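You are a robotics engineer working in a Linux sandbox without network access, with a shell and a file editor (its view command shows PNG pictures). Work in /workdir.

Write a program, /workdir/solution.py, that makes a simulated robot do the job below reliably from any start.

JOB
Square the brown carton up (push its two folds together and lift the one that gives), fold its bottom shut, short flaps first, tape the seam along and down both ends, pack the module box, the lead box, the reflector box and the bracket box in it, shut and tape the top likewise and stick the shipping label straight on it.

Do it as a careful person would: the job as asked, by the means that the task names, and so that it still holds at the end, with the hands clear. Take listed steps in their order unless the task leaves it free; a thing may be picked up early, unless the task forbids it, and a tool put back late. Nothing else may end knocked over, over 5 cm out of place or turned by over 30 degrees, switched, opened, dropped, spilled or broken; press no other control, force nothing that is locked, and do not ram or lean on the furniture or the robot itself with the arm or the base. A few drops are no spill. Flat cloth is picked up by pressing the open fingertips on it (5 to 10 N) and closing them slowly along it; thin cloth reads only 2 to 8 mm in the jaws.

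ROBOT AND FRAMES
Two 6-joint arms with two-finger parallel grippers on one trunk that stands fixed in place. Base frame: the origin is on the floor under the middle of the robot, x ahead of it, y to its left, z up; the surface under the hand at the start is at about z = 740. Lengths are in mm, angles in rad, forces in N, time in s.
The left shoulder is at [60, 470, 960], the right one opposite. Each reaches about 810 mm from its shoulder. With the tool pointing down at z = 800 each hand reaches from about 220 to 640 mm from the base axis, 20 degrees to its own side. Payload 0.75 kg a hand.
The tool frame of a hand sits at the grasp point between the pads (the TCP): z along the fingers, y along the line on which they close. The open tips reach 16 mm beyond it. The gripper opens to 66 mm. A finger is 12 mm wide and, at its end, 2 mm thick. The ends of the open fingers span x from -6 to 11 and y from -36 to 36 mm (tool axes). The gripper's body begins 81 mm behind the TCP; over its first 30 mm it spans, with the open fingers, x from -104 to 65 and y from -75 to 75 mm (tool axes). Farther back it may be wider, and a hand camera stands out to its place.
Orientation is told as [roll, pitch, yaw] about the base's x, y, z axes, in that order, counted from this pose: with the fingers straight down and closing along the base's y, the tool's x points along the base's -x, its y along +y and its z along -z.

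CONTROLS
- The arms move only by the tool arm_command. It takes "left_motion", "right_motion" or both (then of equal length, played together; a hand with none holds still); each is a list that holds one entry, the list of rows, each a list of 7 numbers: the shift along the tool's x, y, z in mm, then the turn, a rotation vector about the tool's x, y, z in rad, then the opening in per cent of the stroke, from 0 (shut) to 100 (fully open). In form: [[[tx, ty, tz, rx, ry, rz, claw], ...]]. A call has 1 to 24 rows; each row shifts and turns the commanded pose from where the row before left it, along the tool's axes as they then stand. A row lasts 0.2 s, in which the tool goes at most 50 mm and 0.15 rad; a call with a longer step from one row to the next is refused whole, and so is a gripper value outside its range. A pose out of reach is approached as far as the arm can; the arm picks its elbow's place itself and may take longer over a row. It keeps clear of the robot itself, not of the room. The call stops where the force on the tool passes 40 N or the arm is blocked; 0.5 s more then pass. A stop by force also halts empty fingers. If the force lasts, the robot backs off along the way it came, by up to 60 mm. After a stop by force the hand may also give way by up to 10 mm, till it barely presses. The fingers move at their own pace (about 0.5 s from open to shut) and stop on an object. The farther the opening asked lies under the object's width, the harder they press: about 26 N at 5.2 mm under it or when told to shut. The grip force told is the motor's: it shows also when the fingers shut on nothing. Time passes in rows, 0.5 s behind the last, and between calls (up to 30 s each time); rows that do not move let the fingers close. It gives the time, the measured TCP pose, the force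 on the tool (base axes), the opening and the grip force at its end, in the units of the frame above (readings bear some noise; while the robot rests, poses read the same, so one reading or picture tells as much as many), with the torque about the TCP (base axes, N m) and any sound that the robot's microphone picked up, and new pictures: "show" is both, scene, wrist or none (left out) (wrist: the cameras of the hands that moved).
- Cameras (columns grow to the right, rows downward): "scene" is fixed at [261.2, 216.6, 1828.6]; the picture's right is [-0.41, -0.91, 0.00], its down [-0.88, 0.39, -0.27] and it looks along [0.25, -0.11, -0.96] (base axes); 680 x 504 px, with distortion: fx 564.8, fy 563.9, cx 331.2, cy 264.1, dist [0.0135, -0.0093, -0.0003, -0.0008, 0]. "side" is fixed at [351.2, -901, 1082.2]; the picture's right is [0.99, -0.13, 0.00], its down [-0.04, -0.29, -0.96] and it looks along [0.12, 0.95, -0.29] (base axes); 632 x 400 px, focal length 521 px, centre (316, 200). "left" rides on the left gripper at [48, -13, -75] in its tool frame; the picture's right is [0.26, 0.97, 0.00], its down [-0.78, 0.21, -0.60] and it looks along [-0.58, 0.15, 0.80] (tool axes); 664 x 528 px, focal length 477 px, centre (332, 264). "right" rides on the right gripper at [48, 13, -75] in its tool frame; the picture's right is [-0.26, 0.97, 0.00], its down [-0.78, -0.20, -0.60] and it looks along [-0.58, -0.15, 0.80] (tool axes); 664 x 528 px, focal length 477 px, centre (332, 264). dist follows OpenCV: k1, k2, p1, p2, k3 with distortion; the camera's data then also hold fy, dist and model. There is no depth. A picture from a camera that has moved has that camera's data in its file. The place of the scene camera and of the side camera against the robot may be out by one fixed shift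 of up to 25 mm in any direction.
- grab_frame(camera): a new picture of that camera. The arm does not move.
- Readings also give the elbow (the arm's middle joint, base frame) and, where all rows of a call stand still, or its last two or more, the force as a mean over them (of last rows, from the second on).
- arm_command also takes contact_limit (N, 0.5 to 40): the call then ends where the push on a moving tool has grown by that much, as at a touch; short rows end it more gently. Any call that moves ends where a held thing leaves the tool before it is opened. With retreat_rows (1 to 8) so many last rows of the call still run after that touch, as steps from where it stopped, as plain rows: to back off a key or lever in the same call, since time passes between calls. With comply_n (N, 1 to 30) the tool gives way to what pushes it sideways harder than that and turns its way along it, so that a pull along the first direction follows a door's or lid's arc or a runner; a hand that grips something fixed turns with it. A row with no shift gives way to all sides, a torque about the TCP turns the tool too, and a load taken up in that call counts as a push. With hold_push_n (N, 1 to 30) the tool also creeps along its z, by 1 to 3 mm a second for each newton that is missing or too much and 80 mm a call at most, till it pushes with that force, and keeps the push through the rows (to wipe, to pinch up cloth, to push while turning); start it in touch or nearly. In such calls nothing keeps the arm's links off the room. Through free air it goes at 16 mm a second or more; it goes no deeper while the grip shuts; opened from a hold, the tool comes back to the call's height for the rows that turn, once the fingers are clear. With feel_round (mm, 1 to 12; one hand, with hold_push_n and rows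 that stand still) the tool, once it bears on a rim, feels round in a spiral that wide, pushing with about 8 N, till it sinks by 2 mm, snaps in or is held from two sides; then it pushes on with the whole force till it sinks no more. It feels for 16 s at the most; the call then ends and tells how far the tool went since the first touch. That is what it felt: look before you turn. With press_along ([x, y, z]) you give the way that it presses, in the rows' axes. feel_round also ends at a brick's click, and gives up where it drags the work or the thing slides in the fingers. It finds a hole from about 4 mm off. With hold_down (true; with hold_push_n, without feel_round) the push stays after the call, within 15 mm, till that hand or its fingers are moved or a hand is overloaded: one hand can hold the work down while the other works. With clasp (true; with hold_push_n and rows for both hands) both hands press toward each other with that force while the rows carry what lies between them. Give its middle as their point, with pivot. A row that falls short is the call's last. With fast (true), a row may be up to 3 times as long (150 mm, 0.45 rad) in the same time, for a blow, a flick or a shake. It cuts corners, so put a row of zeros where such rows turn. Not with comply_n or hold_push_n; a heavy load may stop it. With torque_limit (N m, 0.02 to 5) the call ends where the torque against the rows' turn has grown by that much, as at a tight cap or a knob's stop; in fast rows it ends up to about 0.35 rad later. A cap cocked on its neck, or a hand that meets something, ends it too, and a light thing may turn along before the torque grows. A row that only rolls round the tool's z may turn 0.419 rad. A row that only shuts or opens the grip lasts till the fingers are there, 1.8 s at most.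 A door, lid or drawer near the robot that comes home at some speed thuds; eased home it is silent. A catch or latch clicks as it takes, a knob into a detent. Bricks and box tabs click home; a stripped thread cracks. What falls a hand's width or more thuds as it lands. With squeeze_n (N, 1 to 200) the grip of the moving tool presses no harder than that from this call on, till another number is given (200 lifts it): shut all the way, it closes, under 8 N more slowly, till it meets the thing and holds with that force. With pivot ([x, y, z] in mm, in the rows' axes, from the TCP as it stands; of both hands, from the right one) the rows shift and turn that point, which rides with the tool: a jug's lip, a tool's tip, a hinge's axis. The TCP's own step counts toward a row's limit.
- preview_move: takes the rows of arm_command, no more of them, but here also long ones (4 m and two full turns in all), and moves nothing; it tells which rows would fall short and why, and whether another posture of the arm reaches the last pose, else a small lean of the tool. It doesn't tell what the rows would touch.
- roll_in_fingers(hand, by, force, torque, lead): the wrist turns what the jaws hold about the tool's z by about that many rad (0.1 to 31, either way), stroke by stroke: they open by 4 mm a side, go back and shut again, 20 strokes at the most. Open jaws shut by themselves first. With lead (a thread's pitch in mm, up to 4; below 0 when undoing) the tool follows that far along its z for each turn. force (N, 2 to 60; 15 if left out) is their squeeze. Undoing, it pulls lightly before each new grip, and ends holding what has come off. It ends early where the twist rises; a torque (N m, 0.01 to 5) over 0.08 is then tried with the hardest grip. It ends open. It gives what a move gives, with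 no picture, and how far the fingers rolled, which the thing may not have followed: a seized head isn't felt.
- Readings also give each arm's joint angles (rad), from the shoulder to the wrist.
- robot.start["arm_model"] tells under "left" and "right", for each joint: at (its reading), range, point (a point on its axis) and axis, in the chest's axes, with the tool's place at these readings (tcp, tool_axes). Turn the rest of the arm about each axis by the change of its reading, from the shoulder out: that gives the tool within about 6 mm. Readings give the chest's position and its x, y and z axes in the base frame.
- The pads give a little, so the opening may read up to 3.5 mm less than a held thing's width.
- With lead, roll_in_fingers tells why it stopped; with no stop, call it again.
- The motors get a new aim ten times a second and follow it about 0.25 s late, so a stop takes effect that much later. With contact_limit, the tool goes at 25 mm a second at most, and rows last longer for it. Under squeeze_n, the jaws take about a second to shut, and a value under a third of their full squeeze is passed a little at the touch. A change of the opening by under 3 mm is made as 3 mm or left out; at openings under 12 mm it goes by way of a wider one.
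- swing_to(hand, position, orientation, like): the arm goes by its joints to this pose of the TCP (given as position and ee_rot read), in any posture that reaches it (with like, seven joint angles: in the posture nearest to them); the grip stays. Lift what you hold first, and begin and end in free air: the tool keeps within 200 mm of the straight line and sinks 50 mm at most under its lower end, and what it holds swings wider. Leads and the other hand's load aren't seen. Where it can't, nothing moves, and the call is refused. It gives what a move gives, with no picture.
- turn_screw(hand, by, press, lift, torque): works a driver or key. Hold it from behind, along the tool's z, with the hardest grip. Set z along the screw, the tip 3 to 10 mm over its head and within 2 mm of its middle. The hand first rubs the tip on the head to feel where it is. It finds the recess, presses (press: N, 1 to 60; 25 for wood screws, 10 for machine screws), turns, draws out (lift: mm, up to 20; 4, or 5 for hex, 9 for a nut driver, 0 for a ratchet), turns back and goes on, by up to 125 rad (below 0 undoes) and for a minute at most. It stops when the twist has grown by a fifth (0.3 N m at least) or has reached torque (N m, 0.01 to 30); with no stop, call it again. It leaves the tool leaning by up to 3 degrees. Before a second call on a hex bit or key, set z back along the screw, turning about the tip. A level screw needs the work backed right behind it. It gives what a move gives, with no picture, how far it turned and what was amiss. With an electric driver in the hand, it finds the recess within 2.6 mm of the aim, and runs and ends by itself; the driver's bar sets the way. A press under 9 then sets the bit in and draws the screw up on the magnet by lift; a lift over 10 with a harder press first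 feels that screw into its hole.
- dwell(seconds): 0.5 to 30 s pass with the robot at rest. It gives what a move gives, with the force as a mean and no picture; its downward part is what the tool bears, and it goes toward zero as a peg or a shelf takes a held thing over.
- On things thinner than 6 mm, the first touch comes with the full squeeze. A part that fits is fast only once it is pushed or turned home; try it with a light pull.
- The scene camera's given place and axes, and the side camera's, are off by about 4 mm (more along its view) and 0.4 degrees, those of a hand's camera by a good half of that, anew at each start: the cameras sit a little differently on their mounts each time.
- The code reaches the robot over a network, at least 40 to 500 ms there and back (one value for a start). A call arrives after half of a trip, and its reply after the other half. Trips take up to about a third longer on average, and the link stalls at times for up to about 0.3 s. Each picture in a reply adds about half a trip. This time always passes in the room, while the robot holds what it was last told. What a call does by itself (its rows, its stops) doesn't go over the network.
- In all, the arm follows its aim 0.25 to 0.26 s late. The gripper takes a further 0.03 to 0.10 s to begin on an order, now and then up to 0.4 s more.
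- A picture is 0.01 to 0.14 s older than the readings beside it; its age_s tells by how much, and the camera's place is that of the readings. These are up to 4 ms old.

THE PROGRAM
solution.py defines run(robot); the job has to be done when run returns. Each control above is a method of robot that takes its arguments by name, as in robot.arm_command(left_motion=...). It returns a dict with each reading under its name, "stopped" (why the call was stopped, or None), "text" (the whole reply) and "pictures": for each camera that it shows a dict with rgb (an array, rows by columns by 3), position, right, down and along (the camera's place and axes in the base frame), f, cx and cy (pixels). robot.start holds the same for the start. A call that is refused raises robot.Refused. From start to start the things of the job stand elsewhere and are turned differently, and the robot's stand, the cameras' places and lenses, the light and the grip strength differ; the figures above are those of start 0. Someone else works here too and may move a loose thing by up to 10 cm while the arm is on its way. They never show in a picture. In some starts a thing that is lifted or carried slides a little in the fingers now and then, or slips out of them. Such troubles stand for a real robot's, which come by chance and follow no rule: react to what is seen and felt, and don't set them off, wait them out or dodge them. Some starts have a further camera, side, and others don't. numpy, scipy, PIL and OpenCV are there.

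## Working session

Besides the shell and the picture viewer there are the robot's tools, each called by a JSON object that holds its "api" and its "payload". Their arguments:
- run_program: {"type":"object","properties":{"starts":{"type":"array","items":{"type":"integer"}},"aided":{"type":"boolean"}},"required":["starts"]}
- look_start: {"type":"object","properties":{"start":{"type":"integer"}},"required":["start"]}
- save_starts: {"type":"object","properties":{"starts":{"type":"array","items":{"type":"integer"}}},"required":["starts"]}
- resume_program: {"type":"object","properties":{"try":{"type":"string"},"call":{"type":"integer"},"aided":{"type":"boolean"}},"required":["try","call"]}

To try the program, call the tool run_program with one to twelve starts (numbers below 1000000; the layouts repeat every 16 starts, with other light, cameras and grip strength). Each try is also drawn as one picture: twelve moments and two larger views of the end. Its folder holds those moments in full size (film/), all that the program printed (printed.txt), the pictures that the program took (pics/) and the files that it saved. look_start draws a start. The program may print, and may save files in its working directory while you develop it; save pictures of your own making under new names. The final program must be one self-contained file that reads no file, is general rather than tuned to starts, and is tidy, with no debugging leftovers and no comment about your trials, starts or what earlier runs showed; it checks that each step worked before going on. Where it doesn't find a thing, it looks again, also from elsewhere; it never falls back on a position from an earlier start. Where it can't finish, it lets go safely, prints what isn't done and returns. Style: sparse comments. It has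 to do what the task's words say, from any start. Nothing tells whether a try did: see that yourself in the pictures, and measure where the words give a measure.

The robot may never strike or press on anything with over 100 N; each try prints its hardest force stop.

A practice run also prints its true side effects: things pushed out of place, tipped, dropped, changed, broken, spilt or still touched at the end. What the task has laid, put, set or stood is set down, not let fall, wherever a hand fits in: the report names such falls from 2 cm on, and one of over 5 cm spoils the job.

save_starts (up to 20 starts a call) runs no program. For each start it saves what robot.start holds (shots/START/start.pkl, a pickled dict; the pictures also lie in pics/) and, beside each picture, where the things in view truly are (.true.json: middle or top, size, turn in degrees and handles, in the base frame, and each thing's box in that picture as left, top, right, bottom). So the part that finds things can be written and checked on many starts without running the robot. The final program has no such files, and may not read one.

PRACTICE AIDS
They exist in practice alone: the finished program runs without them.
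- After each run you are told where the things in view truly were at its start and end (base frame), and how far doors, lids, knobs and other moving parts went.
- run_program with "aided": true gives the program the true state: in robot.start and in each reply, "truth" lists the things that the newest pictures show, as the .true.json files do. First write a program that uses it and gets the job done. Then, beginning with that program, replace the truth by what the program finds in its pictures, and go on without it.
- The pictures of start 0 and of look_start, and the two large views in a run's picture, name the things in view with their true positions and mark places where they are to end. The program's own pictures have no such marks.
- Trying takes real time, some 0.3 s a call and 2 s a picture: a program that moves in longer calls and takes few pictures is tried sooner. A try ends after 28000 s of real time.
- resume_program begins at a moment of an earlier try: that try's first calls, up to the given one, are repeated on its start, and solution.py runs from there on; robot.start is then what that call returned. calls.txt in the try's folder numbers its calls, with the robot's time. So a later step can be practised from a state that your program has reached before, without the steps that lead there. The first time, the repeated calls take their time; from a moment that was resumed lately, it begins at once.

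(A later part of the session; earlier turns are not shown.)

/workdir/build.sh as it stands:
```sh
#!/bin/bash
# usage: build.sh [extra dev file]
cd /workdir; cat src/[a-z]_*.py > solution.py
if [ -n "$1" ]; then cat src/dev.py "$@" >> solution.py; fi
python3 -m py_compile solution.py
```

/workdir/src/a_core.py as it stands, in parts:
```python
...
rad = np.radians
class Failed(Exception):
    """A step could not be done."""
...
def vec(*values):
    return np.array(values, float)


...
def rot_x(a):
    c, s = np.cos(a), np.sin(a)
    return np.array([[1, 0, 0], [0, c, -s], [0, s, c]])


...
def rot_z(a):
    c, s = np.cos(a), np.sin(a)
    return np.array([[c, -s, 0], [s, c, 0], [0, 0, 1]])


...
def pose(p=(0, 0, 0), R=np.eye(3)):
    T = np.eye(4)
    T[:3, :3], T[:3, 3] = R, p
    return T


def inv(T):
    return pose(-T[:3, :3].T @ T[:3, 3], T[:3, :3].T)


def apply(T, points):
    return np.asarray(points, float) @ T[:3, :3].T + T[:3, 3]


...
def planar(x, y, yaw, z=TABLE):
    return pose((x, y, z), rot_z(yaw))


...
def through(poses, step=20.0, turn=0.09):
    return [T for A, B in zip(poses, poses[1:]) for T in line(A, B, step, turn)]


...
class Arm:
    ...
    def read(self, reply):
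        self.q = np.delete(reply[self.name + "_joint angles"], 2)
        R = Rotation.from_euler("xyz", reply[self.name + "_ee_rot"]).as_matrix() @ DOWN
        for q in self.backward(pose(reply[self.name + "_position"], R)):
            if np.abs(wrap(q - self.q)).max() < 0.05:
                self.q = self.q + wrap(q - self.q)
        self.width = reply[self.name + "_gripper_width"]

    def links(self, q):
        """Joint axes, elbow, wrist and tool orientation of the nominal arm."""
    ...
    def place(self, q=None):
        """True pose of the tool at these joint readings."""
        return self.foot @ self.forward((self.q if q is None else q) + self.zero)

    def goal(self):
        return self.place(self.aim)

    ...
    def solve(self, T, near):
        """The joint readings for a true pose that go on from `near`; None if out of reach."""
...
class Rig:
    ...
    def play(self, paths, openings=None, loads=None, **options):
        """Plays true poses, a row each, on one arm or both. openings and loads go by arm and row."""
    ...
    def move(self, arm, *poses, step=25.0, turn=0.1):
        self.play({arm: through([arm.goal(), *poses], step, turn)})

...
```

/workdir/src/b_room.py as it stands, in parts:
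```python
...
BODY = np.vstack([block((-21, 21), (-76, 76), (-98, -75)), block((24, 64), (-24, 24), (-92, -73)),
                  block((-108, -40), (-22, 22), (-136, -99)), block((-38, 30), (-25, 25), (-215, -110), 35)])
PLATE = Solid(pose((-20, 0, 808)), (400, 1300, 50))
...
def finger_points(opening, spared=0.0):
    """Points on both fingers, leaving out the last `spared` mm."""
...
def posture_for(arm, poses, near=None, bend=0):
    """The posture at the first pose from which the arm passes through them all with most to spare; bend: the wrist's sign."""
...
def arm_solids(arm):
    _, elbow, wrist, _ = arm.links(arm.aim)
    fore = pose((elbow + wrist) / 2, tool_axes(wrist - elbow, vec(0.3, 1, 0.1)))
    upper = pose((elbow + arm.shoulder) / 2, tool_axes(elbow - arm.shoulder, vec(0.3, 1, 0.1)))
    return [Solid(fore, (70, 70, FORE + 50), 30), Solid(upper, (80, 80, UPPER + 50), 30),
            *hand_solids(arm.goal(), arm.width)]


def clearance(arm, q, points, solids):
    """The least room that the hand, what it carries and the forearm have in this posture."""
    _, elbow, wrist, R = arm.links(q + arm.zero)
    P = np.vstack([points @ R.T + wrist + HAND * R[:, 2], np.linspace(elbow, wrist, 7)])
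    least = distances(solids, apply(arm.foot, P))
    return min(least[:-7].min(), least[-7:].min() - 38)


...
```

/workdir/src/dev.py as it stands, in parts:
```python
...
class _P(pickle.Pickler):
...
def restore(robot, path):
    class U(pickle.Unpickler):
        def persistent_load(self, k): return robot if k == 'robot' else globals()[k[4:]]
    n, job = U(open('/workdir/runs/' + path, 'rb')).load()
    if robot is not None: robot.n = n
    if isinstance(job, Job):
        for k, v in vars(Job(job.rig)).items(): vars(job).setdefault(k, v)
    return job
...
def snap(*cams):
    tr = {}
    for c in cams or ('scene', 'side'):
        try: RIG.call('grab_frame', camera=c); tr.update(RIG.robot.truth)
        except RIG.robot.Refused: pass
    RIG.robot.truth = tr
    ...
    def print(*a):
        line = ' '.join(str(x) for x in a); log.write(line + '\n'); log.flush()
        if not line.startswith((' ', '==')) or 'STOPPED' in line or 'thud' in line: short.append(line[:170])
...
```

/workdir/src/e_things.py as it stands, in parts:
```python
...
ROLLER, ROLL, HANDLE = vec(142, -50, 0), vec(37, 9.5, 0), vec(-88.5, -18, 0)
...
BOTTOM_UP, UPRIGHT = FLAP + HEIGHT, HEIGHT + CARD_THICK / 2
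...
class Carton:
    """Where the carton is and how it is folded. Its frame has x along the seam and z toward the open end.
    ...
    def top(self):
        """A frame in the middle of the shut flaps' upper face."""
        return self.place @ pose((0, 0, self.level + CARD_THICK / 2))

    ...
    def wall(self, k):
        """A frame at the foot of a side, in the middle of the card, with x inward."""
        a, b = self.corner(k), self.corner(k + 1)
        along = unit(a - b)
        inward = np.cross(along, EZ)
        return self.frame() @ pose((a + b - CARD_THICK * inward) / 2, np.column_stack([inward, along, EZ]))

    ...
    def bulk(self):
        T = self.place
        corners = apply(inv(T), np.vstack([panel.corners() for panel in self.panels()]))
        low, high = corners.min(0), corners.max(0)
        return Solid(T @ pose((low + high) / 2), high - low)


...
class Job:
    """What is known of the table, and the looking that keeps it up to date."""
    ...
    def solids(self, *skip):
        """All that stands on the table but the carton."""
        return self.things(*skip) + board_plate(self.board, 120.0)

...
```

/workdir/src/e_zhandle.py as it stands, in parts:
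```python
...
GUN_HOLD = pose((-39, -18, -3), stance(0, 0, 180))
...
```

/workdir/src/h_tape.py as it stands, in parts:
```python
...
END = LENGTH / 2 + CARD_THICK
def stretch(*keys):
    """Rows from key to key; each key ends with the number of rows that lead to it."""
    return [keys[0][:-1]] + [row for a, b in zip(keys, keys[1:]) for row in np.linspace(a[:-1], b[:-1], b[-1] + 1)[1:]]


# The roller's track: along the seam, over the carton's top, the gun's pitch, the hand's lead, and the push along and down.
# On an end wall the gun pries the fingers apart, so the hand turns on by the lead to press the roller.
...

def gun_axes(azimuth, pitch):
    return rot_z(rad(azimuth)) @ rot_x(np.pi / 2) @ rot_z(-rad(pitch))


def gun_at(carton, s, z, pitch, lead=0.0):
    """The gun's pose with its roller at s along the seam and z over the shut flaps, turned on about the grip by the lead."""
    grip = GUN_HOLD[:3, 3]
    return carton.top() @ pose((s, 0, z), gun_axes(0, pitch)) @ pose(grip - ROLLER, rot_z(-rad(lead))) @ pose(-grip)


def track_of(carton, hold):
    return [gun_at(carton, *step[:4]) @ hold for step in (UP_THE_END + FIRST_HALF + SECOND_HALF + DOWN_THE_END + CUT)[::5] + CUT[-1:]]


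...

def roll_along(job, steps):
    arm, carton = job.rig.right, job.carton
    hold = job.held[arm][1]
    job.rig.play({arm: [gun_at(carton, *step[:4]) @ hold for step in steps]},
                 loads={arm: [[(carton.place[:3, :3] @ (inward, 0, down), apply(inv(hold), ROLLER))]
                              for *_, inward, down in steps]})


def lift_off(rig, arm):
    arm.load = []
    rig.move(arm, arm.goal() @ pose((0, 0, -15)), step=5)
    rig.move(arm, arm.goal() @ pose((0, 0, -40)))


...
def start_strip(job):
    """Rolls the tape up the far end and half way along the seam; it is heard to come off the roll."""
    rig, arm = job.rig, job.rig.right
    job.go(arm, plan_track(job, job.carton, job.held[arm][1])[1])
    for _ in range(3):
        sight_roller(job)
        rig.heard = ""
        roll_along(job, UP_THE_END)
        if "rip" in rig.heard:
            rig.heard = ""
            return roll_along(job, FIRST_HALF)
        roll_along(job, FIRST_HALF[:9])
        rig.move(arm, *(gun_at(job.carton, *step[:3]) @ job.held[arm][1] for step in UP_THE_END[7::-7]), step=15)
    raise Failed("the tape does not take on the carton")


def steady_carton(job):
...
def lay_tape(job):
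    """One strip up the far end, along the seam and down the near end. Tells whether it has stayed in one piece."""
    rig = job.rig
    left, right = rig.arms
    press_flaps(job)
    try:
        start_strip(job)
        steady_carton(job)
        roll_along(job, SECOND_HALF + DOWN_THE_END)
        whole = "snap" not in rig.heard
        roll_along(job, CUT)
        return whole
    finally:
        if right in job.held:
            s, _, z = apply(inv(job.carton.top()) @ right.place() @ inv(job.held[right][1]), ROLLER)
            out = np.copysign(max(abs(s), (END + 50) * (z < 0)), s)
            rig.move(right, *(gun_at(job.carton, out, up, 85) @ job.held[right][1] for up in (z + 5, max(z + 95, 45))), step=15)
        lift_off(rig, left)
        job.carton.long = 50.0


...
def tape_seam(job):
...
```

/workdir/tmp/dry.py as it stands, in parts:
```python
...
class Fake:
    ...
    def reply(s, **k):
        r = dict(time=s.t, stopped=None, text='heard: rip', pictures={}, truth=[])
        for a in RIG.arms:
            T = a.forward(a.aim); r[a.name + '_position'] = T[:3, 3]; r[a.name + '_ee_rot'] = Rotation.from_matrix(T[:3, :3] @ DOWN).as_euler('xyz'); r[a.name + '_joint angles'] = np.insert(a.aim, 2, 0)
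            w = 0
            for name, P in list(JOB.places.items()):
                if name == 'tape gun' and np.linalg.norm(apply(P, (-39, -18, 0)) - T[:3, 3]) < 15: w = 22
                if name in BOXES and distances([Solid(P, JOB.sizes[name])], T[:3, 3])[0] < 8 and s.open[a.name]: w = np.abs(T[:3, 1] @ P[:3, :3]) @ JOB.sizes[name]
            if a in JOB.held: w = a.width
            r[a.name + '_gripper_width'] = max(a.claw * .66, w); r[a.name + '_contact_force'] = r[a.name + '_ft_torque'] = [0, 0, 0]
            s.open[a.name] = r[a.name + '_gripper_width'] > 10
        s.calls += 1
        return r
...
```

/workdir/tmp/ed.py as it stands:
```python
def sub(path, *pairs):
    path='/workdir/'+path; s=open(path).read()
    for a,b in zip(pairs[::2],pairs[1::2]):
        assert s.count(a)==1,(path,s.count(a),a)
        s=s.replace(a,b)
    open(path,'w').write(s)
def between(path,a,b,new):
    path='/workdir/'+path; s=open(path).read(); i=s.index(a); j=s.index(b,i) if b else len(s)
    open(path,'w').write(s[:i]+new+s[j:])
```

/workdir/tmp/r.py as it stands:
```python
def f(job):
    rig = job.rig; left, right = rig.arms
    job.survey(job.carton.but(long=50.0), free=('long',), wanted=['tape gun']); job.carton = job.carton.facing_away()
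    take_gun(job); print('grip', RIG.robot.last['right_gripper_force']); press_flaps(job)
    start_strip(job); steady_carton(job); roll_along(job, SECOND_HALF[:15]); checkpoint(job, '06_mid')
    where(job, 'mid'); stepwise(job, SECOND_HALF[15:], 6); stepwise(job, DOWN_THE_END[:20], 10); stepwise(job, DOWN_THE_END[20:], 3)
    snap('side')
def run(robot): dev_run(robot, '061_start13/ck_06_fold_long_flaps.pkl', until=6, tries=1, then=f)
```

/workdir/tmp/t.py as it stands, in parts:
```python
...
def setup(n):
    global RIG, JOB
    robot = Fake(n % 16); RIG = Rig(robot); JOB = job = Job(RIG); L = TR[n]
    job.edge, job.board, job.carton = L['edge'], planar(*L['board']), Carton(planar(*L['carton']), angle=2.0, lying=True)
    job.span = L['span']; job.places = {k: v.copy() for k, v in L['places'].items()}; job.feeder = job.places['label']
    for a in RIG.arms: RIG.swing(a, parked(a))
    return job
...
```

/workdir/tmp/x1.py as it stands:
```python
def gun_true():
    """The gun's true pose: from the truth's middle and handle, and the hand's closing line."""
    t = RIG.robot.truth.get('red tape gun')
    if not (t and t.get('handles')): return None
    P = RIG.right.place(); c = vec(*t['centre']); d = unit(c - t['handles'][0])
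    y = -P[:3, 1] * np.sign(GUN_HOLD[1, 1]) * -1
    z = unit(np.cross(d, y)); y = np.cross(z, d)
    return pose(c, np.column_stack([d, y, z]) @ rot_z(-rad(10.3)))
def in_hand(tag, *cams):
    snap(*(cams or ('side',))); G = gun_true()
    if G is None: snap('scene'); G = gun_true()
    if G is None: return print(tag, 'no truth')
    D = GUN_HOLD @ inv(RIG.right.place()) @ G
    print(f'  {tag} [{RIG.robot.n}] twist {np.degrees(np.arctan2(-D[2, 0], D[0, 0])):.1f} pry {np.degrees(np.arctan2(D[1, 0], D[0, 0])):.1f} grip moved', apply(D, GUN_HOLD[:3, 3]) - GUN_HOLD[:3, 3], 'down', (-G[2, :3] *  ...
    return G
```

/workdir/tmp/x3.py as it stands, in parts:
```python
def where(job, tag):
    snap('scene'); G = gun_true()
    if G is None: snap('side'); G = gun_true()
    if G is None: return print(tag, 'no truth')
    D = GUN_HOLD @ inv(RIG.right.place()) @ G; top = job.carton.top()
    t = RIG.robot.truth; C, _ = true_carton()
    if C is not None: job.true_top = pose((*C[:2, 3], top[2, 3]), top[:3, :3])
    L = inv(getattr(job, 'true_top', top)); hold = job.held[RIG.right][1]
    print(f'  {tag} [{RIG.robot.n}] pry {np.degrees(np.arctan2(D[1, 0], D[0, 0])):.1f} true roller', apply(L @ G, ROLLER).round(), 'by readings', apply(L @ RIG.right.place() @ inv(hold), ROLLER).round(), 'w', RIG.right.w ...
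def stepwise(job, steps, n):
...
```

```bash
cd /workdir && python3 - <<'E'
exec(open('tmp/ed.py').read())
between('src/h_tape.py',"# The roller's track","def gun_axes(",'''# The roller's track: along the seam, over the carton's top, the gun's pitch, the shares of the hand's lead and of its push
# on an end wall, and the push down.
TO_FAR_END = stretch((END + 36, 30, 100, 0, 0, 0, 0), (END + 30, -48, 128, 0, 0, 0, 7), (END + 14, -48, 130, 0, 0, 0, 3))
UP_THE_END = stretch((END + 12, -48, 130, 1, 1, 0, 0), (END + 12, -7, 130, 1, 1, 0, 7))
FIRST_HALF = stretch((END + 12, -7, 130, 1, 1, 0, 0), (END + 12, -7, 130, 0.2, 0.55, 0, 5), (END + 15, -6, 128, 0, 0, 0, 3),
                     (END + 12, 22, 105, 0, 0, 0, 6), (END - 9, 24, 96, 0, 0, 0, 5), (END - 13, 11, 94, 0, 0, 10, 4),
                     (0, 11, 88, 0, 0, 10, 16))
SECOND_HALF = stretch((-5, 11, 88, 0, 0, 10, 0), (-END + 20, 11, 86, 0, 0, 10, 14), (-END, 11, 86, 0, 0, 8, 6),
                      (-END + 2, 18, 86, 0, 0, 0, 3), (-END - 12, 22, 60, 0, 0, 0, 6), (-END - 24, 12, 30, 0, 0, 0, 7),
                      (-END - 22, -8, 20, 0, 0, 0, 4), (-END - 14, -8, 20, 0, 0, 0, 2))
DOWN_THE_END = stretch((-END - 12, -8, 20, -1, -1, 0, 0), (-END - 12, -46, 32, -1, -1, 0, 7))
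CUT = stretch((-END - 12, -46, 32, -1, -1, 0, 0), (-END - 12, -46, 32, -0.2, -0.55, 0, 5), (-END - 20, -42, 37, 0, 0, 0, 3),
              (-END - 26, -5, 55, 0, 0, 0, 6), (-END - 45, 30, 76, 0, 0, 0, 6), (-END - 85, 50, 85, 0, 0, 0, 5))
# How far the fingers stand open when the handle is levered round in them by so many degrees.
PRY_ANGLES = np.arange(0.0, 40)
PRY_WIDTHS = 21.8 / np.cos(rad(PRY_ANGLES)) + 12 * np.tan(rad(PRY_ANGLES))


''')
sub('src/h_tape.py','''    return [gun_at(carton, *step[:4]) @ hold for step in (UP_THE_END + FIRST_HALF + SECOND_HALF + DOWN_THE_END + CUT)[::5] + CUT[-1:]]''',
'''    steps = (TO_FAR_END + UP_THE_END + FIRST_HALF + SECOND_HALF + DOWN_THE_END + CUT)[::4] + CUT[-1:]
    return [gun_at(carton, *step[:3], 22 * step[3]) @ hold for step in steps]''')
between('src/h_tape.py','def roll_along(','def lift_off(','''def roll_along(job, steps, lead=0.0, push=0.0):
    arm, carton = job.rig.right, job.carton
    hold = job.held[arm][1]
    job.rig.play({arm: [gun_at(carton, *step[:3], lead * step[3]) @ hold for step in steps]},
                 loads={arm: [[(carton.place[:3, :3] @ (push * share, 0, down), apply(inv(hold), ROLLER))]
                              for *_, share, down in steps]})


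def press_wall(job, step):
    """Presses the roller on an end wall. That levers the fingers open, which gauges the push;
    the hand turns on by the same angle, its lead. Gives the lead and the push."""
    arm = job.rig.right
    enough = np.interp(arm.squeeze, (21, 33), (20, 11))
    push, last = 1.5, -np.inf
    for _ in range(14):
        pried = np.interp(arm.width, PRY_WIDTHS, PRY_ANGLES)
        if pried > enough:
            break
        push, last = push + (pried < last + 2.5), pried
        roll_along(job, [step], pried + 1.5, push)
    return pried + 1.5, push


''')
between('src/h_tape.py','''        rig.heard = ""
        roll_along(job, UP_THE_END)''','''    raise Failed("the tape does not take''','''        rig.heard = ""
        roll_along(job, TO_FAR_END)
        pressing = press_wall(job, UP_THE_END[0])
        roll_along(job, UP_THE_END, *pressing)
        if "rip" in rig.heard:
            rig.heard = ""
            return roll_along(job, FIRST_HALF, *pressing)
        roll_along(job, FIRST_HALF[:9], *pressing)
        rig.move(arm, *(gun_at(job.carton, *step[:3]) @ job.held[arm][1] for step in TO_FAR_END[7::-7]), step=15)
''')
sub('src/h_tape.py','''        roll_along(job, SECOND_HALF + DOWN_THE_END)
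        whole = "snap" not in rig.heard
        roll_along(job, CUT)
''','''        roll_along(job, SECOND_HALF)
        pressing = press_wall(job, DOWN_THE_END[0])
        roll_along(job, DOWN_THE_END, *pressing)
        whole = "snap" not in rig.heard
        roll_along(job, CUT, *pressing)
''')
sub('src/a_core.py','''        self.width = reply[self.name + "_gripper_width"]''','''        self.width, self.squeeze = reply[self.name + "_gripper_width"], reply[self.name + "_gripper_force"]''')
E
sed -i "s/r\[a.name + '_contact_force'\] = /r[a.name + '_gripper_force'] = 26; r[a.name + '_contact_force'] = /" tmp/dry.py
cat > tmp/x4.py <<'E'
_roll = roll_along
def roll_along(job, steps, *p):
    _roll(job, steps, *p); arm = job.rig.right
    if job.probe and (len(steps) < 10 or steps is TO_FAR_END or steps is SECOND_HALF):
        heard = job.rig.heard; where(job, f'{vec(*steps[-1][:3]).round()} {np.round(p, 1)} est {np.interp(arm.width, PRY_WIDTHS, PRY_ANGLES):.1f}'); job.rig.heard = heard
Job.probe = True
def f(job): tape_seam(job); snap('side')
E
echo "def run(robot): dev_run(robot, '061_start13/ck_06_fold_long_flaps.pkl', until=6, tries=1, then=f)" > tmp/r.py; sed -i "s/RIG.heard\[-20:\]); RIG.heard = ''/); RIG.heard = ''/" tmp/x3.py; ./build.sh tmp/x1.py tmp/x3.py tmp/x4.py tmp/r.py
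```

```text
(no output)
```

{"api": "resume_program", "payload": {"try": "061_start13", "call": 253, "aided": true}}

```text
start 13: the program ran to its end; ended at 817 s after 110 calls; force stops 0; side effects: wp gun is still touched; picture: runs/097_start13/film.png
truly, at the start (base frame, mm): brown carton middle [425.0, 55.0, 742.0], turned -90.0 degrees; module box middle [305.0, 272.0, 758.0], turned -105.0 degrees; brown carton inside top [380.0, 55.0, 818.0], turned -90.0 degrees; lead box middle [445.0, 244.0, 755.0], turned 174.0 degrees; reflector box middle [401.0, 463.0, 751.0], turned 10.0 degrees; bracket box middle [419.0, -461.0, 756.0], turned 79.0 degrees; shipping label middle [555.0, 270.0, 815.0], turned -90.0 degrees; brown carton back bottom flap middle [336.0, -95.0, 751.0], turned to 0.0 degrees (shut 90.0, open 0.0); brown carton front bottom flap middle [336.0, 55.0, 742.0], turned to 0.0 degrees (shut 90.0, open 0.0); brown carton right bottom flap middle [340.0, -130.0, 744.0], turned to -0.0 degrees (shut 90.0, open 0.0); brown carton left bottom flap middle [340.0, 90.0, 748.0], turned to 0.0 degrees (shut 90.0, open 0.0); label feeder middle [581.0, 270.0, 777.0], turned -90.0 degrees; brown carton back wall middle [425.0, -95.0, 751.0], turned to 178.0 degrees (shut 90.0, open 0.0); brown carton right wall middle [425.0, -130.0, 744.0], turned to 2.0 degrees (shut 90.0, open 0.0); brown carton left wall middle [425.0, 90.0, 748.0], turned to 2.0 degrees (shut 90.0, open 0.0); brown carton back top flap middle [514.0, -95.0, 751.0], turned to 0.0 degrees (shut 90.0, open 0.0)
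truly, at the end (base frame, mm): brown carton middle [351.0, -74.0, 866.0], turned -37.0 degrees; module box middle [305.0, 272.0, 758.0], turned -105.0 degrees; brown carton inside top [398.0, -13.0, 911.0], turned -37.0 degrees; lead box middle [442.0, 315.0, 755.0], turned 178.0 degrees; reflector box middle [401.0, 463.0, 751.0], turned 10.0 degrees; bracket box middle [419.0, -461.0, 756.0], turned 79.0 degrees; shipping label middle [555.0, 270.0, 815.0], turned -90.0 degrees; red tape gun middle [272.0, 88.0, 1203.0], turned 0.0 degrees; brown carton back bottom flap middle [425.0, 15.0, 917.0], turned to 90.3 degrees (shut 90.0, open 0.0); brown carton back wall middle [448.0, 45.0, 866.0], turned to 91.9 degrees (shut 90.0, open 0.0); brown carton left bottom flap middle [340.0, 29.0, 913.0], turned to 90.0 degrees (shut 90.0, open 0.0); brown carton right bottom flap middle [459.0, -58.0, 913.0], turned to 90.0 degrees (shut 90.0, open 0.0); brown carton front bottom flap middle [374.0, -44.0, 917.0], turned to 90.2 degrees (shut 90.0, open 0.0); brown carton left wall middle [311.0, 53.0, 866.0], turned to 88.1 degrees (shut 90.0, open 0.0); brown carton right wall middle [489.0, -82.0, 866.0], turned to 88.1 degrees (shut 90.0, open 0.0); brown carton back top flap middle [448.0, 45.0, 778.0], turned to 0.7 degrees (shut 90.0, open 0.0)
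truly, parts that move: brown carton back bottom flap turns from 90 (shut) to 0 (open) degrees: 0 at the start, 0 to 90.3 on the way, 90.3 at the end; brown carton front bottom flap turns from 90 (shut) to 0 (open) degrees: 0 at the start, 0 to 90.3 on the way, 90.2 at the end; brown carton right bottom flap turns from 90 (shut) to 0 (open) degrees: -0 at the start, -0 to 90.2 on the way, 90 at the end; brown carton left bottom flap turns from 90 (shut) to 0 (open) degrees: 0 at the start, 0 to 90.1 on the way, 90 at the end; brown carton back wall turns from 90 (shut) to 0 (open) degrees: 178 at the start, 91.5 to 178 on the way, 91.9 at the end; brown carton right wall turns from 90 (shut) to 0 (open) degrees: 2 at the start, 2 to 88.5 on the way, 88.1 at the end; brown carton left wall turns from 90 (shut) to 0 (open) degrees: 2 at the start, 2 to 88.5 on the way, 88.1 at the end; brown carton back top flap turns from 90 (shut) to 0 (open) degrees: 0 at the start, -0.3 to 1.7 on the way, 0.7 at the end
.  4.  9.] w 24.5 F [5.7, -6.2, -10.2]
   #317 arm_command: heard: rip, rip, rip
   #328 arm_command: heard: rip, rip, rip
  [-127.   -8.   20.] [] est 0.0 [330] pry -0.4 true roller [-127.   -0.  -11.] by readings [-125.    0.  -11.] w 21.8 F [-1.8, 12.4, -7.2]
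  [-125.   -8.   20.] [1.5 1.5] est 0.0 [332] pry -0.4 true roller [-125.   -1.  -11.] by readings [-123.   -0.  -11.] w 21.8 F [-2.2, 14.6, -8.5]
  [-125.   -8.   20.] [1.5 2.5] est 0.0 [334] pry -0.6 true roller [-125.   -2.  -11.] by readings [-123.    0.  -10.] w 21.8 F [-4.3, 13.6, -8.4]
  [-125.   -8.   20.] [1.5 3.5] est 0.0 [336] pry -0.6 true roller [-125.   -3.  -10.] by readings [-122.   -1.  -10.] w 21.8 F [-4.2, 14.5, -9.3]
  [-125.   -8.   20.] [1.5 4.5] est 0.9 [338] pry -1.3 true roller [-125.   -1.  -11.] by readings [-121.    0.   -8.] w 22.0 F [-3.0, 14.4, -8.7]
  [-125.   -8.   20.] [2.4 5.5] est 2.3 [340] pry -2.8 true roller [-124.   -4.  -13.] by readings [-119.   -1.   -6.] w 22.3 F [-4.4, 11.1, -5.6]
  [-125.   -8.   20.] [3.8 6.5] est 3.2 [342] pry -3.8 true roller [-125.   -4.  -12.] by readings [-116.    0.   -2.] w 22.5 F [-4.0, 5.8, -4.6]
  [-125.   -8.   20.] [4.7 7.5] est 4.4 [344] pry -5.3 true roller [-125.   -2.  -13.] by readings [-114.    1.    1.] w 22.8 F [-5.8, 3.9, -3.4]
  [-125.   -8.   20.] [5.9 8.5] est 6.1 [346] pry -6.5 true roller [-124.   -5.  -13.] by readings [-112.    1.    5.] w 23.2 F [-5.4, -0.7, -1.7]
  [-125.   -8.   20.] [7.6 9.5] est 8.0 [348] pry -8.8 true roller [-125.   -6.  -14.] by readings [-109.    0.   10.] w 23.7 F [-5.6, -5.5, -1.9]
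  [-125.   -8.   20.] [ 9.5 10.5] est 9.8 [350] pry -10.1 true roller [-125.   -5.  -13.] by readings [-106.    0.   14.] w 24.2 F [-6.6, -3.7, -2.3]
  [-125.   -8.   20.] [11.3 11.5] est 11.9 [352] pry -12.3 true roller [-125.   -4.  -14.] by readings [-103.   -0.   19.] w 24.8 F [-5.6, -4.1, -1.7]
  [-125.   -8.   20.] [13.4 12.5] est 13.5 [354] pry -13.8 true roller [-125.   -6.  -13.] by readings [-101.    0.   24.] w 25.3 F [-6.5, -3.9, -1.6]
   #355 arm_command: heard: rip
  [-125.  -46.   32.] [15.  12.5] est 16.5 [356] pry -16.7 true roller [-126.   -8.  -51.] by readings [-89.  -0. -11.] w 26.3 F [-7.4, 16.7, -7.1]
   #358 arm_command: heard: snap
GAVE UP Failed('the right arm finds no free way') ['tape_seam:2367', 'put_back:1183', 'go:1197', 'travel:640', 'check:22']
== ck_failed: call 361 t 816 cpu 3
end [363] | true [400. -15. 866.] az -37 axis [   0    0 -100] th 88 bb=90 fb=90 lb=90 rb=90
```

```bash
cd /workdir && grep -E "pry|heard" runs/097_start13/printed.txt | head -16 | cut -c1-130; cat > tmp/t9.py <<'E'
exec(open('/workdir/tmp/lib.py').read())
for ck in ('097_start13/ck_failed.pkl','094_start0/ck_failed.pkl'):
    job=restore(None,ck); arm=job.rig.right
    name,hold=job.held[arm]; places,opening=job.way_back[arm]; way=[T@hold for T in places[1:]]
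    sp,q=posture_for(arm,way[::-1],arm.aim,-1)
    print(np.degrees(arm.aim).round(), np.degrees(q).round(), sp, arm.goal()[:3,3], arm.goal()[:3,2].round(2), way[-1][:3,3], way[-1][:3,2].round(2), 'left', job.rig.left.goal()[:3,3])
    points=np.vstack([BODY,finger_points(22),arm.carried]); other=arm_solids(job.rig.left)
    for t in np.linspace(0,1,11):
        p=arm.aim+t*(q-arm.aim)
        print(round(t,1), arm.place(p)[:3,3].round(), [round(float(clearance(arm,p,points,s))) for s in (job.solids(),[job.carton.bulk()],[PLATE],other)], round(400*(0.36-abs(arm.links(p)[3][2,2]))))
E
python3 tmp/t9.py
```

```text
  [127. -48. 130.] [] est 0.0 [285] pry 0.3 true roller [136.   6. -35.] by readings [129.   6. -39.] w 21.8 F [9.1, 2.6, -5.4]
  [125. -48. 130.] [1.5 1.5] est 0.0 [287] pry -0.2 true roller [127.   6. -29.] by readings [120.   6. -34.] w 21.8 F [7.8, 1.9, 
  [125. -48. 130.] [1.5 2.5] est 0.0 [289] pry 0.2 true roller [126.   6. -31.] by readings [119.   6. -34.] w 21.8 F [6.6, 1.2, -
  [125. -48. 130.] [1.5 3.5] est 0.0 [291] pry 0.3 true roller [126.   4. -31.] by readings [119.   5. -34.] w 21.8 F [8.7, 0.8, -
  [125. -48. 130.] [1.5 4.5] est 0.0 [293] pry 0.6 true roller [127.   4. -33.] by readings [119.   5. -35.] w 21.8 F [7.3, -0.5, 
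  [125. -48. 130.] [1.5 5.5] est 0.0 [295] pry 0.9 true roller [127.   5. -34.] by readings [119.   5. -35.] w 21.8 F [11.7, 0.8, 
   #296 arm_command: heard: rip
  [125. -48. 130.] [1.5 6.5] est 0.0 [297] pry 0.4 true roller [126.   6. -32.] by readings [118.   5. -35.] w 21.8 F [8.4, -1.0, 
  [125. -48. 130.] [1.5 7.5] est 0.0 [299] pry 0.6 true roller [126.   5. -34.] by readings [118.   4. -36.] w 21.8 F [8.2, -2.8, 
  [125. -48. 130.] [1.5 8.5] est 0.0 [301] pry 1.5 true roller [127.   3. -35.] by readings [117.   6. -35.] w 21.8 F [9.0, -4.0, 
  [125. -48. 130.] [1.5 9.5] est 0.9 [303] pry 1.1 true roller [125.   5. -34.] by readings [117.   5. -35.] w 22.0 F [9.2, -3.3, 
  [125. -48. 130.] [ 2.4 10.5] est 2.7 [305] pry 3.1 true roller [126.   6. -37.] by readings [114.   5. -33.] w 22.4 F [5.7, -5.2
  [125. -48. 130.] [ 4.2 11.5] est 4.0 [307] pry 5.1 true roller [127.   5. -38.] by readings [110.   6. -29.] w 22.7 F [-1.5, -6.
   #308 arm_command: heard: rip
  [125. -48. 130.] [ 5.5 12.5] est 6.1 [309] pry 6.9 true roller [127.   5. -47.] by readings [107.   5. -33.] w 23.2 F [-4.3, -7.
  [125. -48. 130.] [ 7.6 13.5] est 7.2 [311] pry 8.3 true roller [126.   4. -50.] by readings [105.   5. -31.] w 23.5 F [-3.4, -8.
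[  80.   13.   74.   97.  -27. -103.] [-12.  16. 115. -88. -82.  30.] 0.22512538734245813 [ 259.5  104.3 1247.2] [ 0.6  0.8 -0. ] [ 487.3 -361.3 1031. ] [ 0.3  0.9 -0. ] left [455.4  76.9 975. ]
0.0 [ 259.  104. 1247.] [281, 102, 219, 115] 139
0.1 [ 362.   52. 1243.] [296, 73, 267, 36] 111
0.2 [ 441.  -10. 1248.] [314, 78, 345, 44] 55
0.3 [ 496.  -71. 1256.] [270, 101, 339, 138] -7
0.4 [ 532. -124. 1260.] [230, 166, 335, 179] -58
0.5 [ 552. -168. 1254.] [202, 158, 331, 216] -87
0.6 [ 562. -205. 1233.] [181, 172, 327, 252] -85
0.7 [ 563. -239. 1196.] [162, 166, 320, 293] -50
0.8 [ 553. -275. 1146.] [150, 175, 310, 332] 12
0.9 [ 528. -316. 1089.] [163, 191, 295, 353] 89
1.0 [ 487. -361. 1031.] [86, 197, 263, 392] 120
[  79.    5.   80.  121.  -25. -125.] [ -3.  22. 101. -90. -83.  35.] 0.2812270249744037 [ 235.6   81.  1249.5] [ 0.5  0.8 -0.1] [ 509.2 -293.1 1030.7] [ 0.1  1.  -0.1] left [ 459.    98.5 1054.2]
0.0 [ 236.   81. 1250.] [390, 105, 218, 125] 87
0.1 [ 338.   40. 1240.] [347, 71, 249, 73] 114
0.2 [ 420.  -13. 1245.] [322, 76, 328, 55] 114
0.3 [ 480.  -66. 1260.] [329, 103, 354, 129] 35
0.4 [ 517. -110. 1275.] [289, 174, 348, 156] -43
0.5 [ 538. -141. 1279.] [266, 172, 343, 187] -101
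0.6 [ 549. -162. 1265.] [250, 171, 339, 215] -121
0.7 [ 553. -180. 1229.] [228, 165, 334, 251] -98
0.8 [ 551. -204. 1173.] [206, 149, 329, 256] -32
0.9 [ 537. -240. 1104.] [197, 151, 321, 293] 64
1.0 [ 509. -293. 1031.] [133, 141, 298, 352] 119
```

```bash
cd /workdir && cat > tmp/t9.py <<'E'
exec(open('/workdir/tmp/t.py').read().split("\nif __name__")[0])
job=setup(13); arm=job.rig.right
for level in (BOTTOM_UP,UPRIGHT):
  for x,y,az in ((380,-10,-28),(395,-12,-38),(360,-34,-20),(410,-58,-44)):
    carton=Carton(planar(x,y,rad(az)),level,short=90.,long=90.)
    P=track_of(carton,GUN_HOLD); P=P[:1]+through(P); sp,q=posture_for(arm,P,None,-1); lo=9
    if q is None: print('no'); continue
    q0=q
    for T in P: q=arm.solve(T,q); lo=min(lo,abs(q[4]))
    out=f'{level:.0f} {x} {y} {az} track q4 {np.degrees(q0[3]):.0f}->{np.degrees(q[3]):.0f} min q5 {np.degrees(lo):.0f} |'
    for z,tilt in ((75,0),(75,10),(110,12)):
        keys=[P[-1]]+[carton.top()@pose((s,0,z),rot_x(rad(tilt)))@inv(carton.top())@gun_at(carton,0,0,85)@GUN_HOLD for s in (-END-85,END)]
        p=q; lo=9
        for T in through(keys):
            p=arm.solve(T,p); lo=min(lo,abs(p[4]))
        out+=f' {z},{tilt}: q4 {np.degrees(p[3]):.0f} q5min {np.degrees(lo):.0f} up {T[2,2]:.2f};'
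    print(out)
E
python3 tmp/t9.py
```

```text
177 380 -10 -28 track q4 -68->44 min q5 26 | 75,0: q4 -68 q5min 16 up -0.00; 75,10: q4 -47 q5min 32 up 0.17; 110,12: q4 -49 q5min 28 up 0.21;
177 395 -12 -38 track q4 -55->63 min q5 27 | 75,0: q4 -51 q5min 15 up -0.00; 75,10: q4 -31 q5min 33 up 0.17; 110,12: q4 -33 q5min 30 up 0.21;
177 360 -34 -20 track q4 -75->23 min q5 23 | 75,0: q4 -75 q5min 17 up -0.00; 75,10: q4 -58 q5min 30 up 0.17; 110,12: q4 -59 q5min 26 up 0.21;
177 410 -58 -44 track q4 -52->65 min q5 29 | 75,0: q4 -46 q5min 16 up -0.00; 75,10: q4 -28 q5min 34 up 0.17; 110,12: q4 -30 q5min 31 up 0.21;
103 380 -10 -28 track q4 -57->31 min q5 37 | 75,0: q4 -52 q5min 29 up -0.00; 75,10: q4 -39 q5min 43 up 0.17; 110,12: q4 -40 q5min 40 up 0.21;
103 395 -12 -38 track q4 -43->48 min q5 40 | 75,0: q4 -33 q5min 29 up -0.00; 75,10: q4 -24 q5min 46 up 0.17; 110,12: q4 -25 q5min 42 up 0.21;
103 360 -34 -20 track q4 -67->15 min q5 37 | 75,0: q4 -63 q5min 32 up -0.00; 75,10: q4 -50 q5min 44 up 0.17; 110,12: q4 -51 q5min 40 up 0.21;
103 410 -58 -44 track q4 -41->51 min q5 43 | 75,0: q4 -29 q5min 30 up -0.00; 75,10: q4 -22 q5min 49 up 0.17; 110,12: q4 -23 q5min 46 up 0.21;
```

```bash
cd /workdir && grep -E "pry|heard" runs/097_start13/printed.txt | sed -n 17,22p | cut -c1-130; python3 - <<'E'
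exec(open('tmp/ed.py').read())
between('src/h_tape.py','def roll_along(','def lift_off(','''def roll_along(job, steps, lead=0.0, push=0.0, rise=0.0):
    arm, carton = job.rig.right, job.carton
    hold = job.held[arm][1]
    job.rig.play({arm: [gun_at(carton, s, z + rise * abs(share), pitch, lead * share) @ hold for s, z, pitch, share, *_ in steps]},
                 loads={arm: [[(carton.place[:3, :3] @ (push * share, 0, down), apply(inv(hold), ROLLER))]
                              for *_, share, down in steps]})


def roller_at(job, pried=0.0):
    """Where the roller is over the carton's top, with the handle levered round by this angle."""
    arm, grip = job.rig.right, GUN_HOLD[:3, 3]
    return apply(inv(job.carton.top()) @ arm.place() @ inv(job.held[arm][1]) @ pose(grip, rot_z(rad(pried))), ROLLER - grip)


def press_wall(job, step, lead=0.0, push=0.0, rise=0.0):
    """Presses the roller on an end wall at the step's height. That levers the fingers open, which gauges the push;
    the hand turns on by the same angle, its lead. Gives the lead, the push and the rise that it takes."""
    arm, last = job.rig.right, -np.inf
    enough = np.interp(arm.squeeze, (21, 33), (18, 7))
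    for _ in range(14):
        pried = np.interp(arm.width, PRY_WIDTHS, PRY_ANGLES)
        low = step[1] - roller_at(job, pried * step[3])[2]
        if (pried > enough or push > 15) and abs(low) < 4:
            break
        if pried < min(last + 2.5, enough) and (push or abs(low) < 6):
            push = min(push + 1.5 + 1.5 * (not push), 16.0)
        rise = np.clip(rise + 0.6 * (low - 2.7 * (pried + 1 - lead)), -30, 30)
        lead, last = pried + 1, pried
        roll_along(job, [step], lead, push, rise)
    return lead, push, rise


''')
sub('src/h_tape.py','''        roll_along(job, UP_THE_END, *pressing)
''','''        roll_along(job, UP_THE_END, *pressing)
        pressing = press_wall(job, UP_THE_END[-1], *pressing)
''','''        roll_along(job, DOWN_THE_END, *pressing)
''','''        roll_along(job, DOWN_THE_END, *pressing)
        pressing = press_wall(job, DOWN_THE_END[-1], *pressing)
''','''            s, _, z = apply(inv(job.carton.top()) @ right.place() @ inv(job.held[right][1]), ROLLER)
            out = np.copysign(max(abs(s), (END + 50) * (z < 0)), s)
            rig.move(right, *(gun_at(job.carton, out, up, 85) @ job.held[right][1] for up in (z + 5, max(z + 95, 45))), step=15)
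''','''            s, _, z = roller_at(job)
            out = np.copysign(max(abs(s), (END + 50) * (z < 0)), s)
            rig.move(right, *(gun_at(job.carton, *spot, 85) @ job.held[right][1] for spot in ((out, z + 5), (out, 75), (END, 75))), step=18)
''',
'(-END - 22, -8, 20, 0, 0, 0, 4), (-END - 14, -8, 20, 0, 0, 0, 2))','(-END - 22, -10, 20, 0, 0, 0, 4), (-END - 14, -10, 20, 0, 0, 0, 2))',
'stretch((-END - 12, -8, 20, -1, -1, 0, 0)','stretch((-END - 12, -10, 20, -1, -1, 0, 0)')
s=open('src/h_tape.py').read().replace('(END + 12, -7, 130','(END + 12, -9, 130'); open('src/h_tape.py','w').write(s)
E
cat > tmp/x4.py <<'E'
_roll = roll_along
def roll_along(job, steps, *p):
    _roll(job, steps, *p); arm = job.rig.right
    a = np.interp(arm.width, PRY_WIDTHS, PRY_ANGLES)
    print(f'    {vec(*steps[-1][:3]).round().astype(int)} {np.round(p, 1)} pry {a:.1f} at', roller_at(job, a * np.sign(steps[-1][0])).round())
def f(job): tape_seam(job); snap('side')
E
./build.sh tmp/x1.py tmp/x3.py tmp/x4.py tmp/r.py
```

```text
  [125. -48. 130.] [ 8.7 14.5] est 8.7 [313] pry 9.9 true roller [127.   7. -50.] by readings [102.   5. -27.] w 23.9 F [-2.3, -9.
   #314 arm_command: heard: rip
  [125.  -7. 130.] [ 8.7 14.5] est 10.9 [315] pry 11.7 true roller [126.  11. -18.] by readings [99.  4.  9.] w 24.5 F [5.7, -6.2,
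   #317 arm_command: heard: rip, rip, rip
   #328 arm_command: heard: rip, rip, rip
  [-127.   -8.   20.] [] est 0.0 [330] pry -0.4 true roller [-127.   -0.  -11.] by readings [-125.    0.  -11.] w 21.8 F [-1.8, 12
```

{"api": "resume_program", "payload": {"try": "061_start13", "call": 253, "aided": true}}

```text
start 13: the program ran to its end; ended at 853 s after 104 calls; force stops 0; side effects: none; picture: runs/098_start13/film.png
truly, at the start (base frame, mm): brown carton middle [425.0, 55.0, 742.0], turned -90.0 degrees; module box middle [305.0, 272.0, 758.0], turned -105.0 degrees; brown carton inside top [380.0, 55.0, 818.0], turned -90.0 degrees; lead box middle [445.0, 244.0, 755.0], turned 174.0 degrees; reflector box middle [401.0, 463.0, 751.0], turned 10.0 degrees; bracket box middle [419.0, -461.0, 756.0], turned 79.0 degrees; shipping label middle [555.0, 270.0, 815.0], turned -90.0 degrees; brown carton back bottom flap middle [336.0, -95.0, 751.0], turned to 0.0 degrees (shut 90.0, open 0.0); brown carton front bottom flap middle [336.0, 55.0, 742.0], turned to 0.0 degrees (shut 90.0, open 0.0); brown carton right bottom flap middle [340.0, -130.0, 744.0], turned to -0.0 degrees (shut 90.0, open 0.0); brown carton left bottom flap middle [340.0, 90.0, 748.0], turned to 0.0 degrees (shut 90.0, open 0.0); label feeder middle [581.0, 270.0, 777.0], turned -90.0 degrees; brown carton back wall middle [425.0, -95.0, 751.0], turned to 178.0 degrees (shut 90.0, open 0.0); brown carton right wall middle [425.0, -130.0, 744.0], turned to 2.0 degrees (shut 90.0, open 0.0); brown carton left wall middle [425.0, 90.0, 748.0], turned to 2.0 degrees (shut 90.0, open 0.0); brown carton back top flap middle [514.0, -95.0, 751.0], turned to 0.0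 degrees (shut 90.0, open 0.0)
truly, at the end (base frame, mm): brown carton middle [352.0, -74.0, 866.0], turned -37.0 degrees; module box middle [305.0, 272.0, 758.0], turned -105.0 degrees; brown carton inside top [398.0, -13.0, 911.0], turned -37.0 degrees; lead box middle [442.0, 315.0, 755.0], turned 178.0 degrees; reflector box middle [401.0, 463.0, 751.0], turned 10.0 degrees; bracket box middle [419.0, -461.0, 756.0], turned 79.0 degrees; shipping label middle [555.0, 270.0, 815.0], turned -90.0 degrees; brown carton left wall middle [311.0, 53.0, 866.0], turned to 88.1 degrees (shut 90.0, open 0.0); brown carton left bottom flap middle [340.0, 29.0, 913.0], turned to 90.0 degrees (shut 90.0, open 0.0); brown carton right wall middle [489.0, -82.0, 866.0], turned to 88.1 degrees (shut 90.0, open 0.0); brown carton right bottom flap middle [459.0, -58.0, 913.0], turned to 90.0 degrees (shut 90.0, open 0.0); brown carton back bottom flap middle [425.0, 15.0, 917.0], turned to 90.3 degrees (shut 90.0, open 0.0); brown carton front bottom flap middle [375.0, -44.0, 917.0], turned to 90.2 degrees (shut 90.0, open 0.0); brown carton left top flap middle [311.0, 53.0, 782.0], turned to 0.0 degrees (shut 90.0, open 0.0); brown carton right top flap middle [489.0, -82.0, 782.0], turned to -0.0 degrees (shut 90.0, open 0.0); brown carton back wall middle [448.0, 46.0, 866.0], turned to 91.9 degrees (shut 90.0, open 0.0)
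truly, parts that move: brown carton back bottom flap turns from 90 (shut) to 0 (open) degrees: 0 at the start, 0 to 90.3 on the way, 90.3 at the end; brown carton front bottom flap turns from 90 (shut) to 0 (open) degrees: 0 at the start, 0 to 90.3 on the way, 90.2 at the end; brown carton right bottom flap turns from 90 (shut) to 0 (open) degrees: -0 at the start, -0 to 90.2 on the way, 90 at the end; brown carton left bottom flap turns from 90 (shut) to 0 (open) degrees: 0 at the start, 0 to 90.1 on the way, 90 at the end; brown carton back wall turns from 90 (shut) to 0 (open) degrees: 178 at the start, 91.5 to 178 on the way, 91.9 at the end; brown carton right wall turns from 90 (shut) to 0 (open) degrees: 2 at the start, 2 to 88.5 on the way, 88.1 at the end; brown carton left wall turns from 90 (shut) to 0 (open) degrees: 2 at the start, 2 to 88.5 on the way, 88.1 at the end; brown carton back top flap turns from 90 (shut) to 0 (open) degrees: 0 at the start, -0.3 to 1.7 on the way, 0.8 at the end
ance [278] | true [400. -14. 866.] az -38 axis [   0    0 -100] th 88 bb=53 fb=53 lb=88 rb=88
    [127 -48 130] [] pry 0.0 at [128.   2. -42.]
    [125 -48 130] [ 1.   0.  -5.4] pry 0.0 at [122.  -0. -50.]
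    [125 -48 130] [ 1.   3.  -3.9] pry 0.0 at [119.  -1. -51.]
    [125 -48 130] [ 1.   4.5 -2.2] pry 0.0 at [118.  -1. -51.]
    [125 -48 130] [ 1.   6.  -0.4] pry 0.0 at [118.  -1. -51.]
   #288 arm_command: heard: rip
    [125 -48 130] [1.  7.5 1.2] pry 0.0 at [118.  -0. -50.]
    [125 -48 130] [1.  9.  2.5] pry 0.9 at [118.  -0. -50.]
    [125 -48 130] [ 1.9 10.5  2.1] pry 2.7 at [119.   1. -51.]
    [125 -48 130] [ 3.7 12.   0.8] pry 5.3 at [119.   2. -51.]
    [125 -48 130] [ 6.3 12.  -1.5] pry 7.2 at [119.   1. -51.]
    [125 -48 130] [ 8.2 13.5 -2.7] pry 8.4 at [119.   2. -54.]
    [125 -48 130] [ 9.4 13.5 -1.1] pry 10.5 at [119.   0. -55.]
    [125 -48 130] [11.5 13.5 -0.2] pry 11.9 at [120.   0. -56.]
    [125 -48 130] [12.9 13.5  2.1] pry 12.9 at [121.   0. -56.]
    [125 -48 130] [13.9 13.5  5.1] pry 13.5 at [121.  -0. -55.]
   #298 arm_command: heard: rip
    [125  -9 130] [13.9 13.5  5.1] pry 13.5 at [120.  -0. -15.]
    [125  -9 130] [14.5 13.5  7.7] pry 13.5 at [120.  -0. -11.]
   #301 arm_command: heard: rip, rip, rip
    [ 0 11 88] [14.5 13.5  7.7] pry 0.0 at [ 2. -5. 10.]
   #312 arm_command: heard: rip, rip, rip
    [-127  -10   20] [] pry 0.0 at [-129.   -2.  -13.]
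    [-125  -10   20] [1.  0.  0.3] pry 0.0 at [-125.   -2.  -12.]
    [-125  -10   20] [1.  3.  1.5] pry 0.0 at [-125.   -2.  -11.]
   #316 arm_command: heard: rip
    [-125  -10   20] [1.  4.5 1.8] pry 0.0 at [-123.   -2.   -8.]
    [-125  -10   20] [1.  6.  0.8] pry 0.9 at [-124.   -2.  -12.]
    [-125  -10   20] [1.9 7.5 0.2] pry 3.2 at [-124.   -0.  -15.]
    [-125  -10   20] [ 4.2  9.  -0.2] pry 5.3 at [-123.   -1.  -16.]
    [-125  -10   20] [ 6.3 10.5 -0. ] pry 8.0 at [-123.   -1.  -18.]
    [-125  -10   20] [ 9.  10.5  0.3] pry 10.5 at [-123.   -2.  -19.]
    [-125  -10   20] [11.5 10.5  1.7] pry 11.9 at [-122.   -1.  -15.]
    [-125  -10   20] [12.9 10.5  2.4] pry 12.9 at [-122.   -1.  -15.]
    [-125  -10   20] [13.9 10.5  3.7] pry 13.2 at [-121.   -1.  -13.]
   #325 arm_command: heard: rip
    [-125  -46   32] [13.9 10.5  3.7] pry 13.5 at [-121.   -1.  -45.]
   #327 arm_command: heard: snap
    [-198   50   85] [13.9 10.5  3.7] pry 0.0 at [-201.   -1.   49.]
  survey [344] [402. -13.] az -37 177 th 92 short 88 long 85 | true [([352.0, -74.0, 866.0], -37.0, 90)]
```

```bash
cd /workdir && echo "def run(robot): dev_run(robot, '078_start2/ck_06_fold_long_flaps.pkl', until=6, tries=1, then=f)" > tmp/r.py; sed -i "s/^def f(job).*/def f(job): tape_seam(job); print('OK'); snap('side')/" tmp/x4.py; ./build.sh tmp/x1.py tmp/x3.py tmp/x4.py tmp/r.py
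```

```text
(no output)
```

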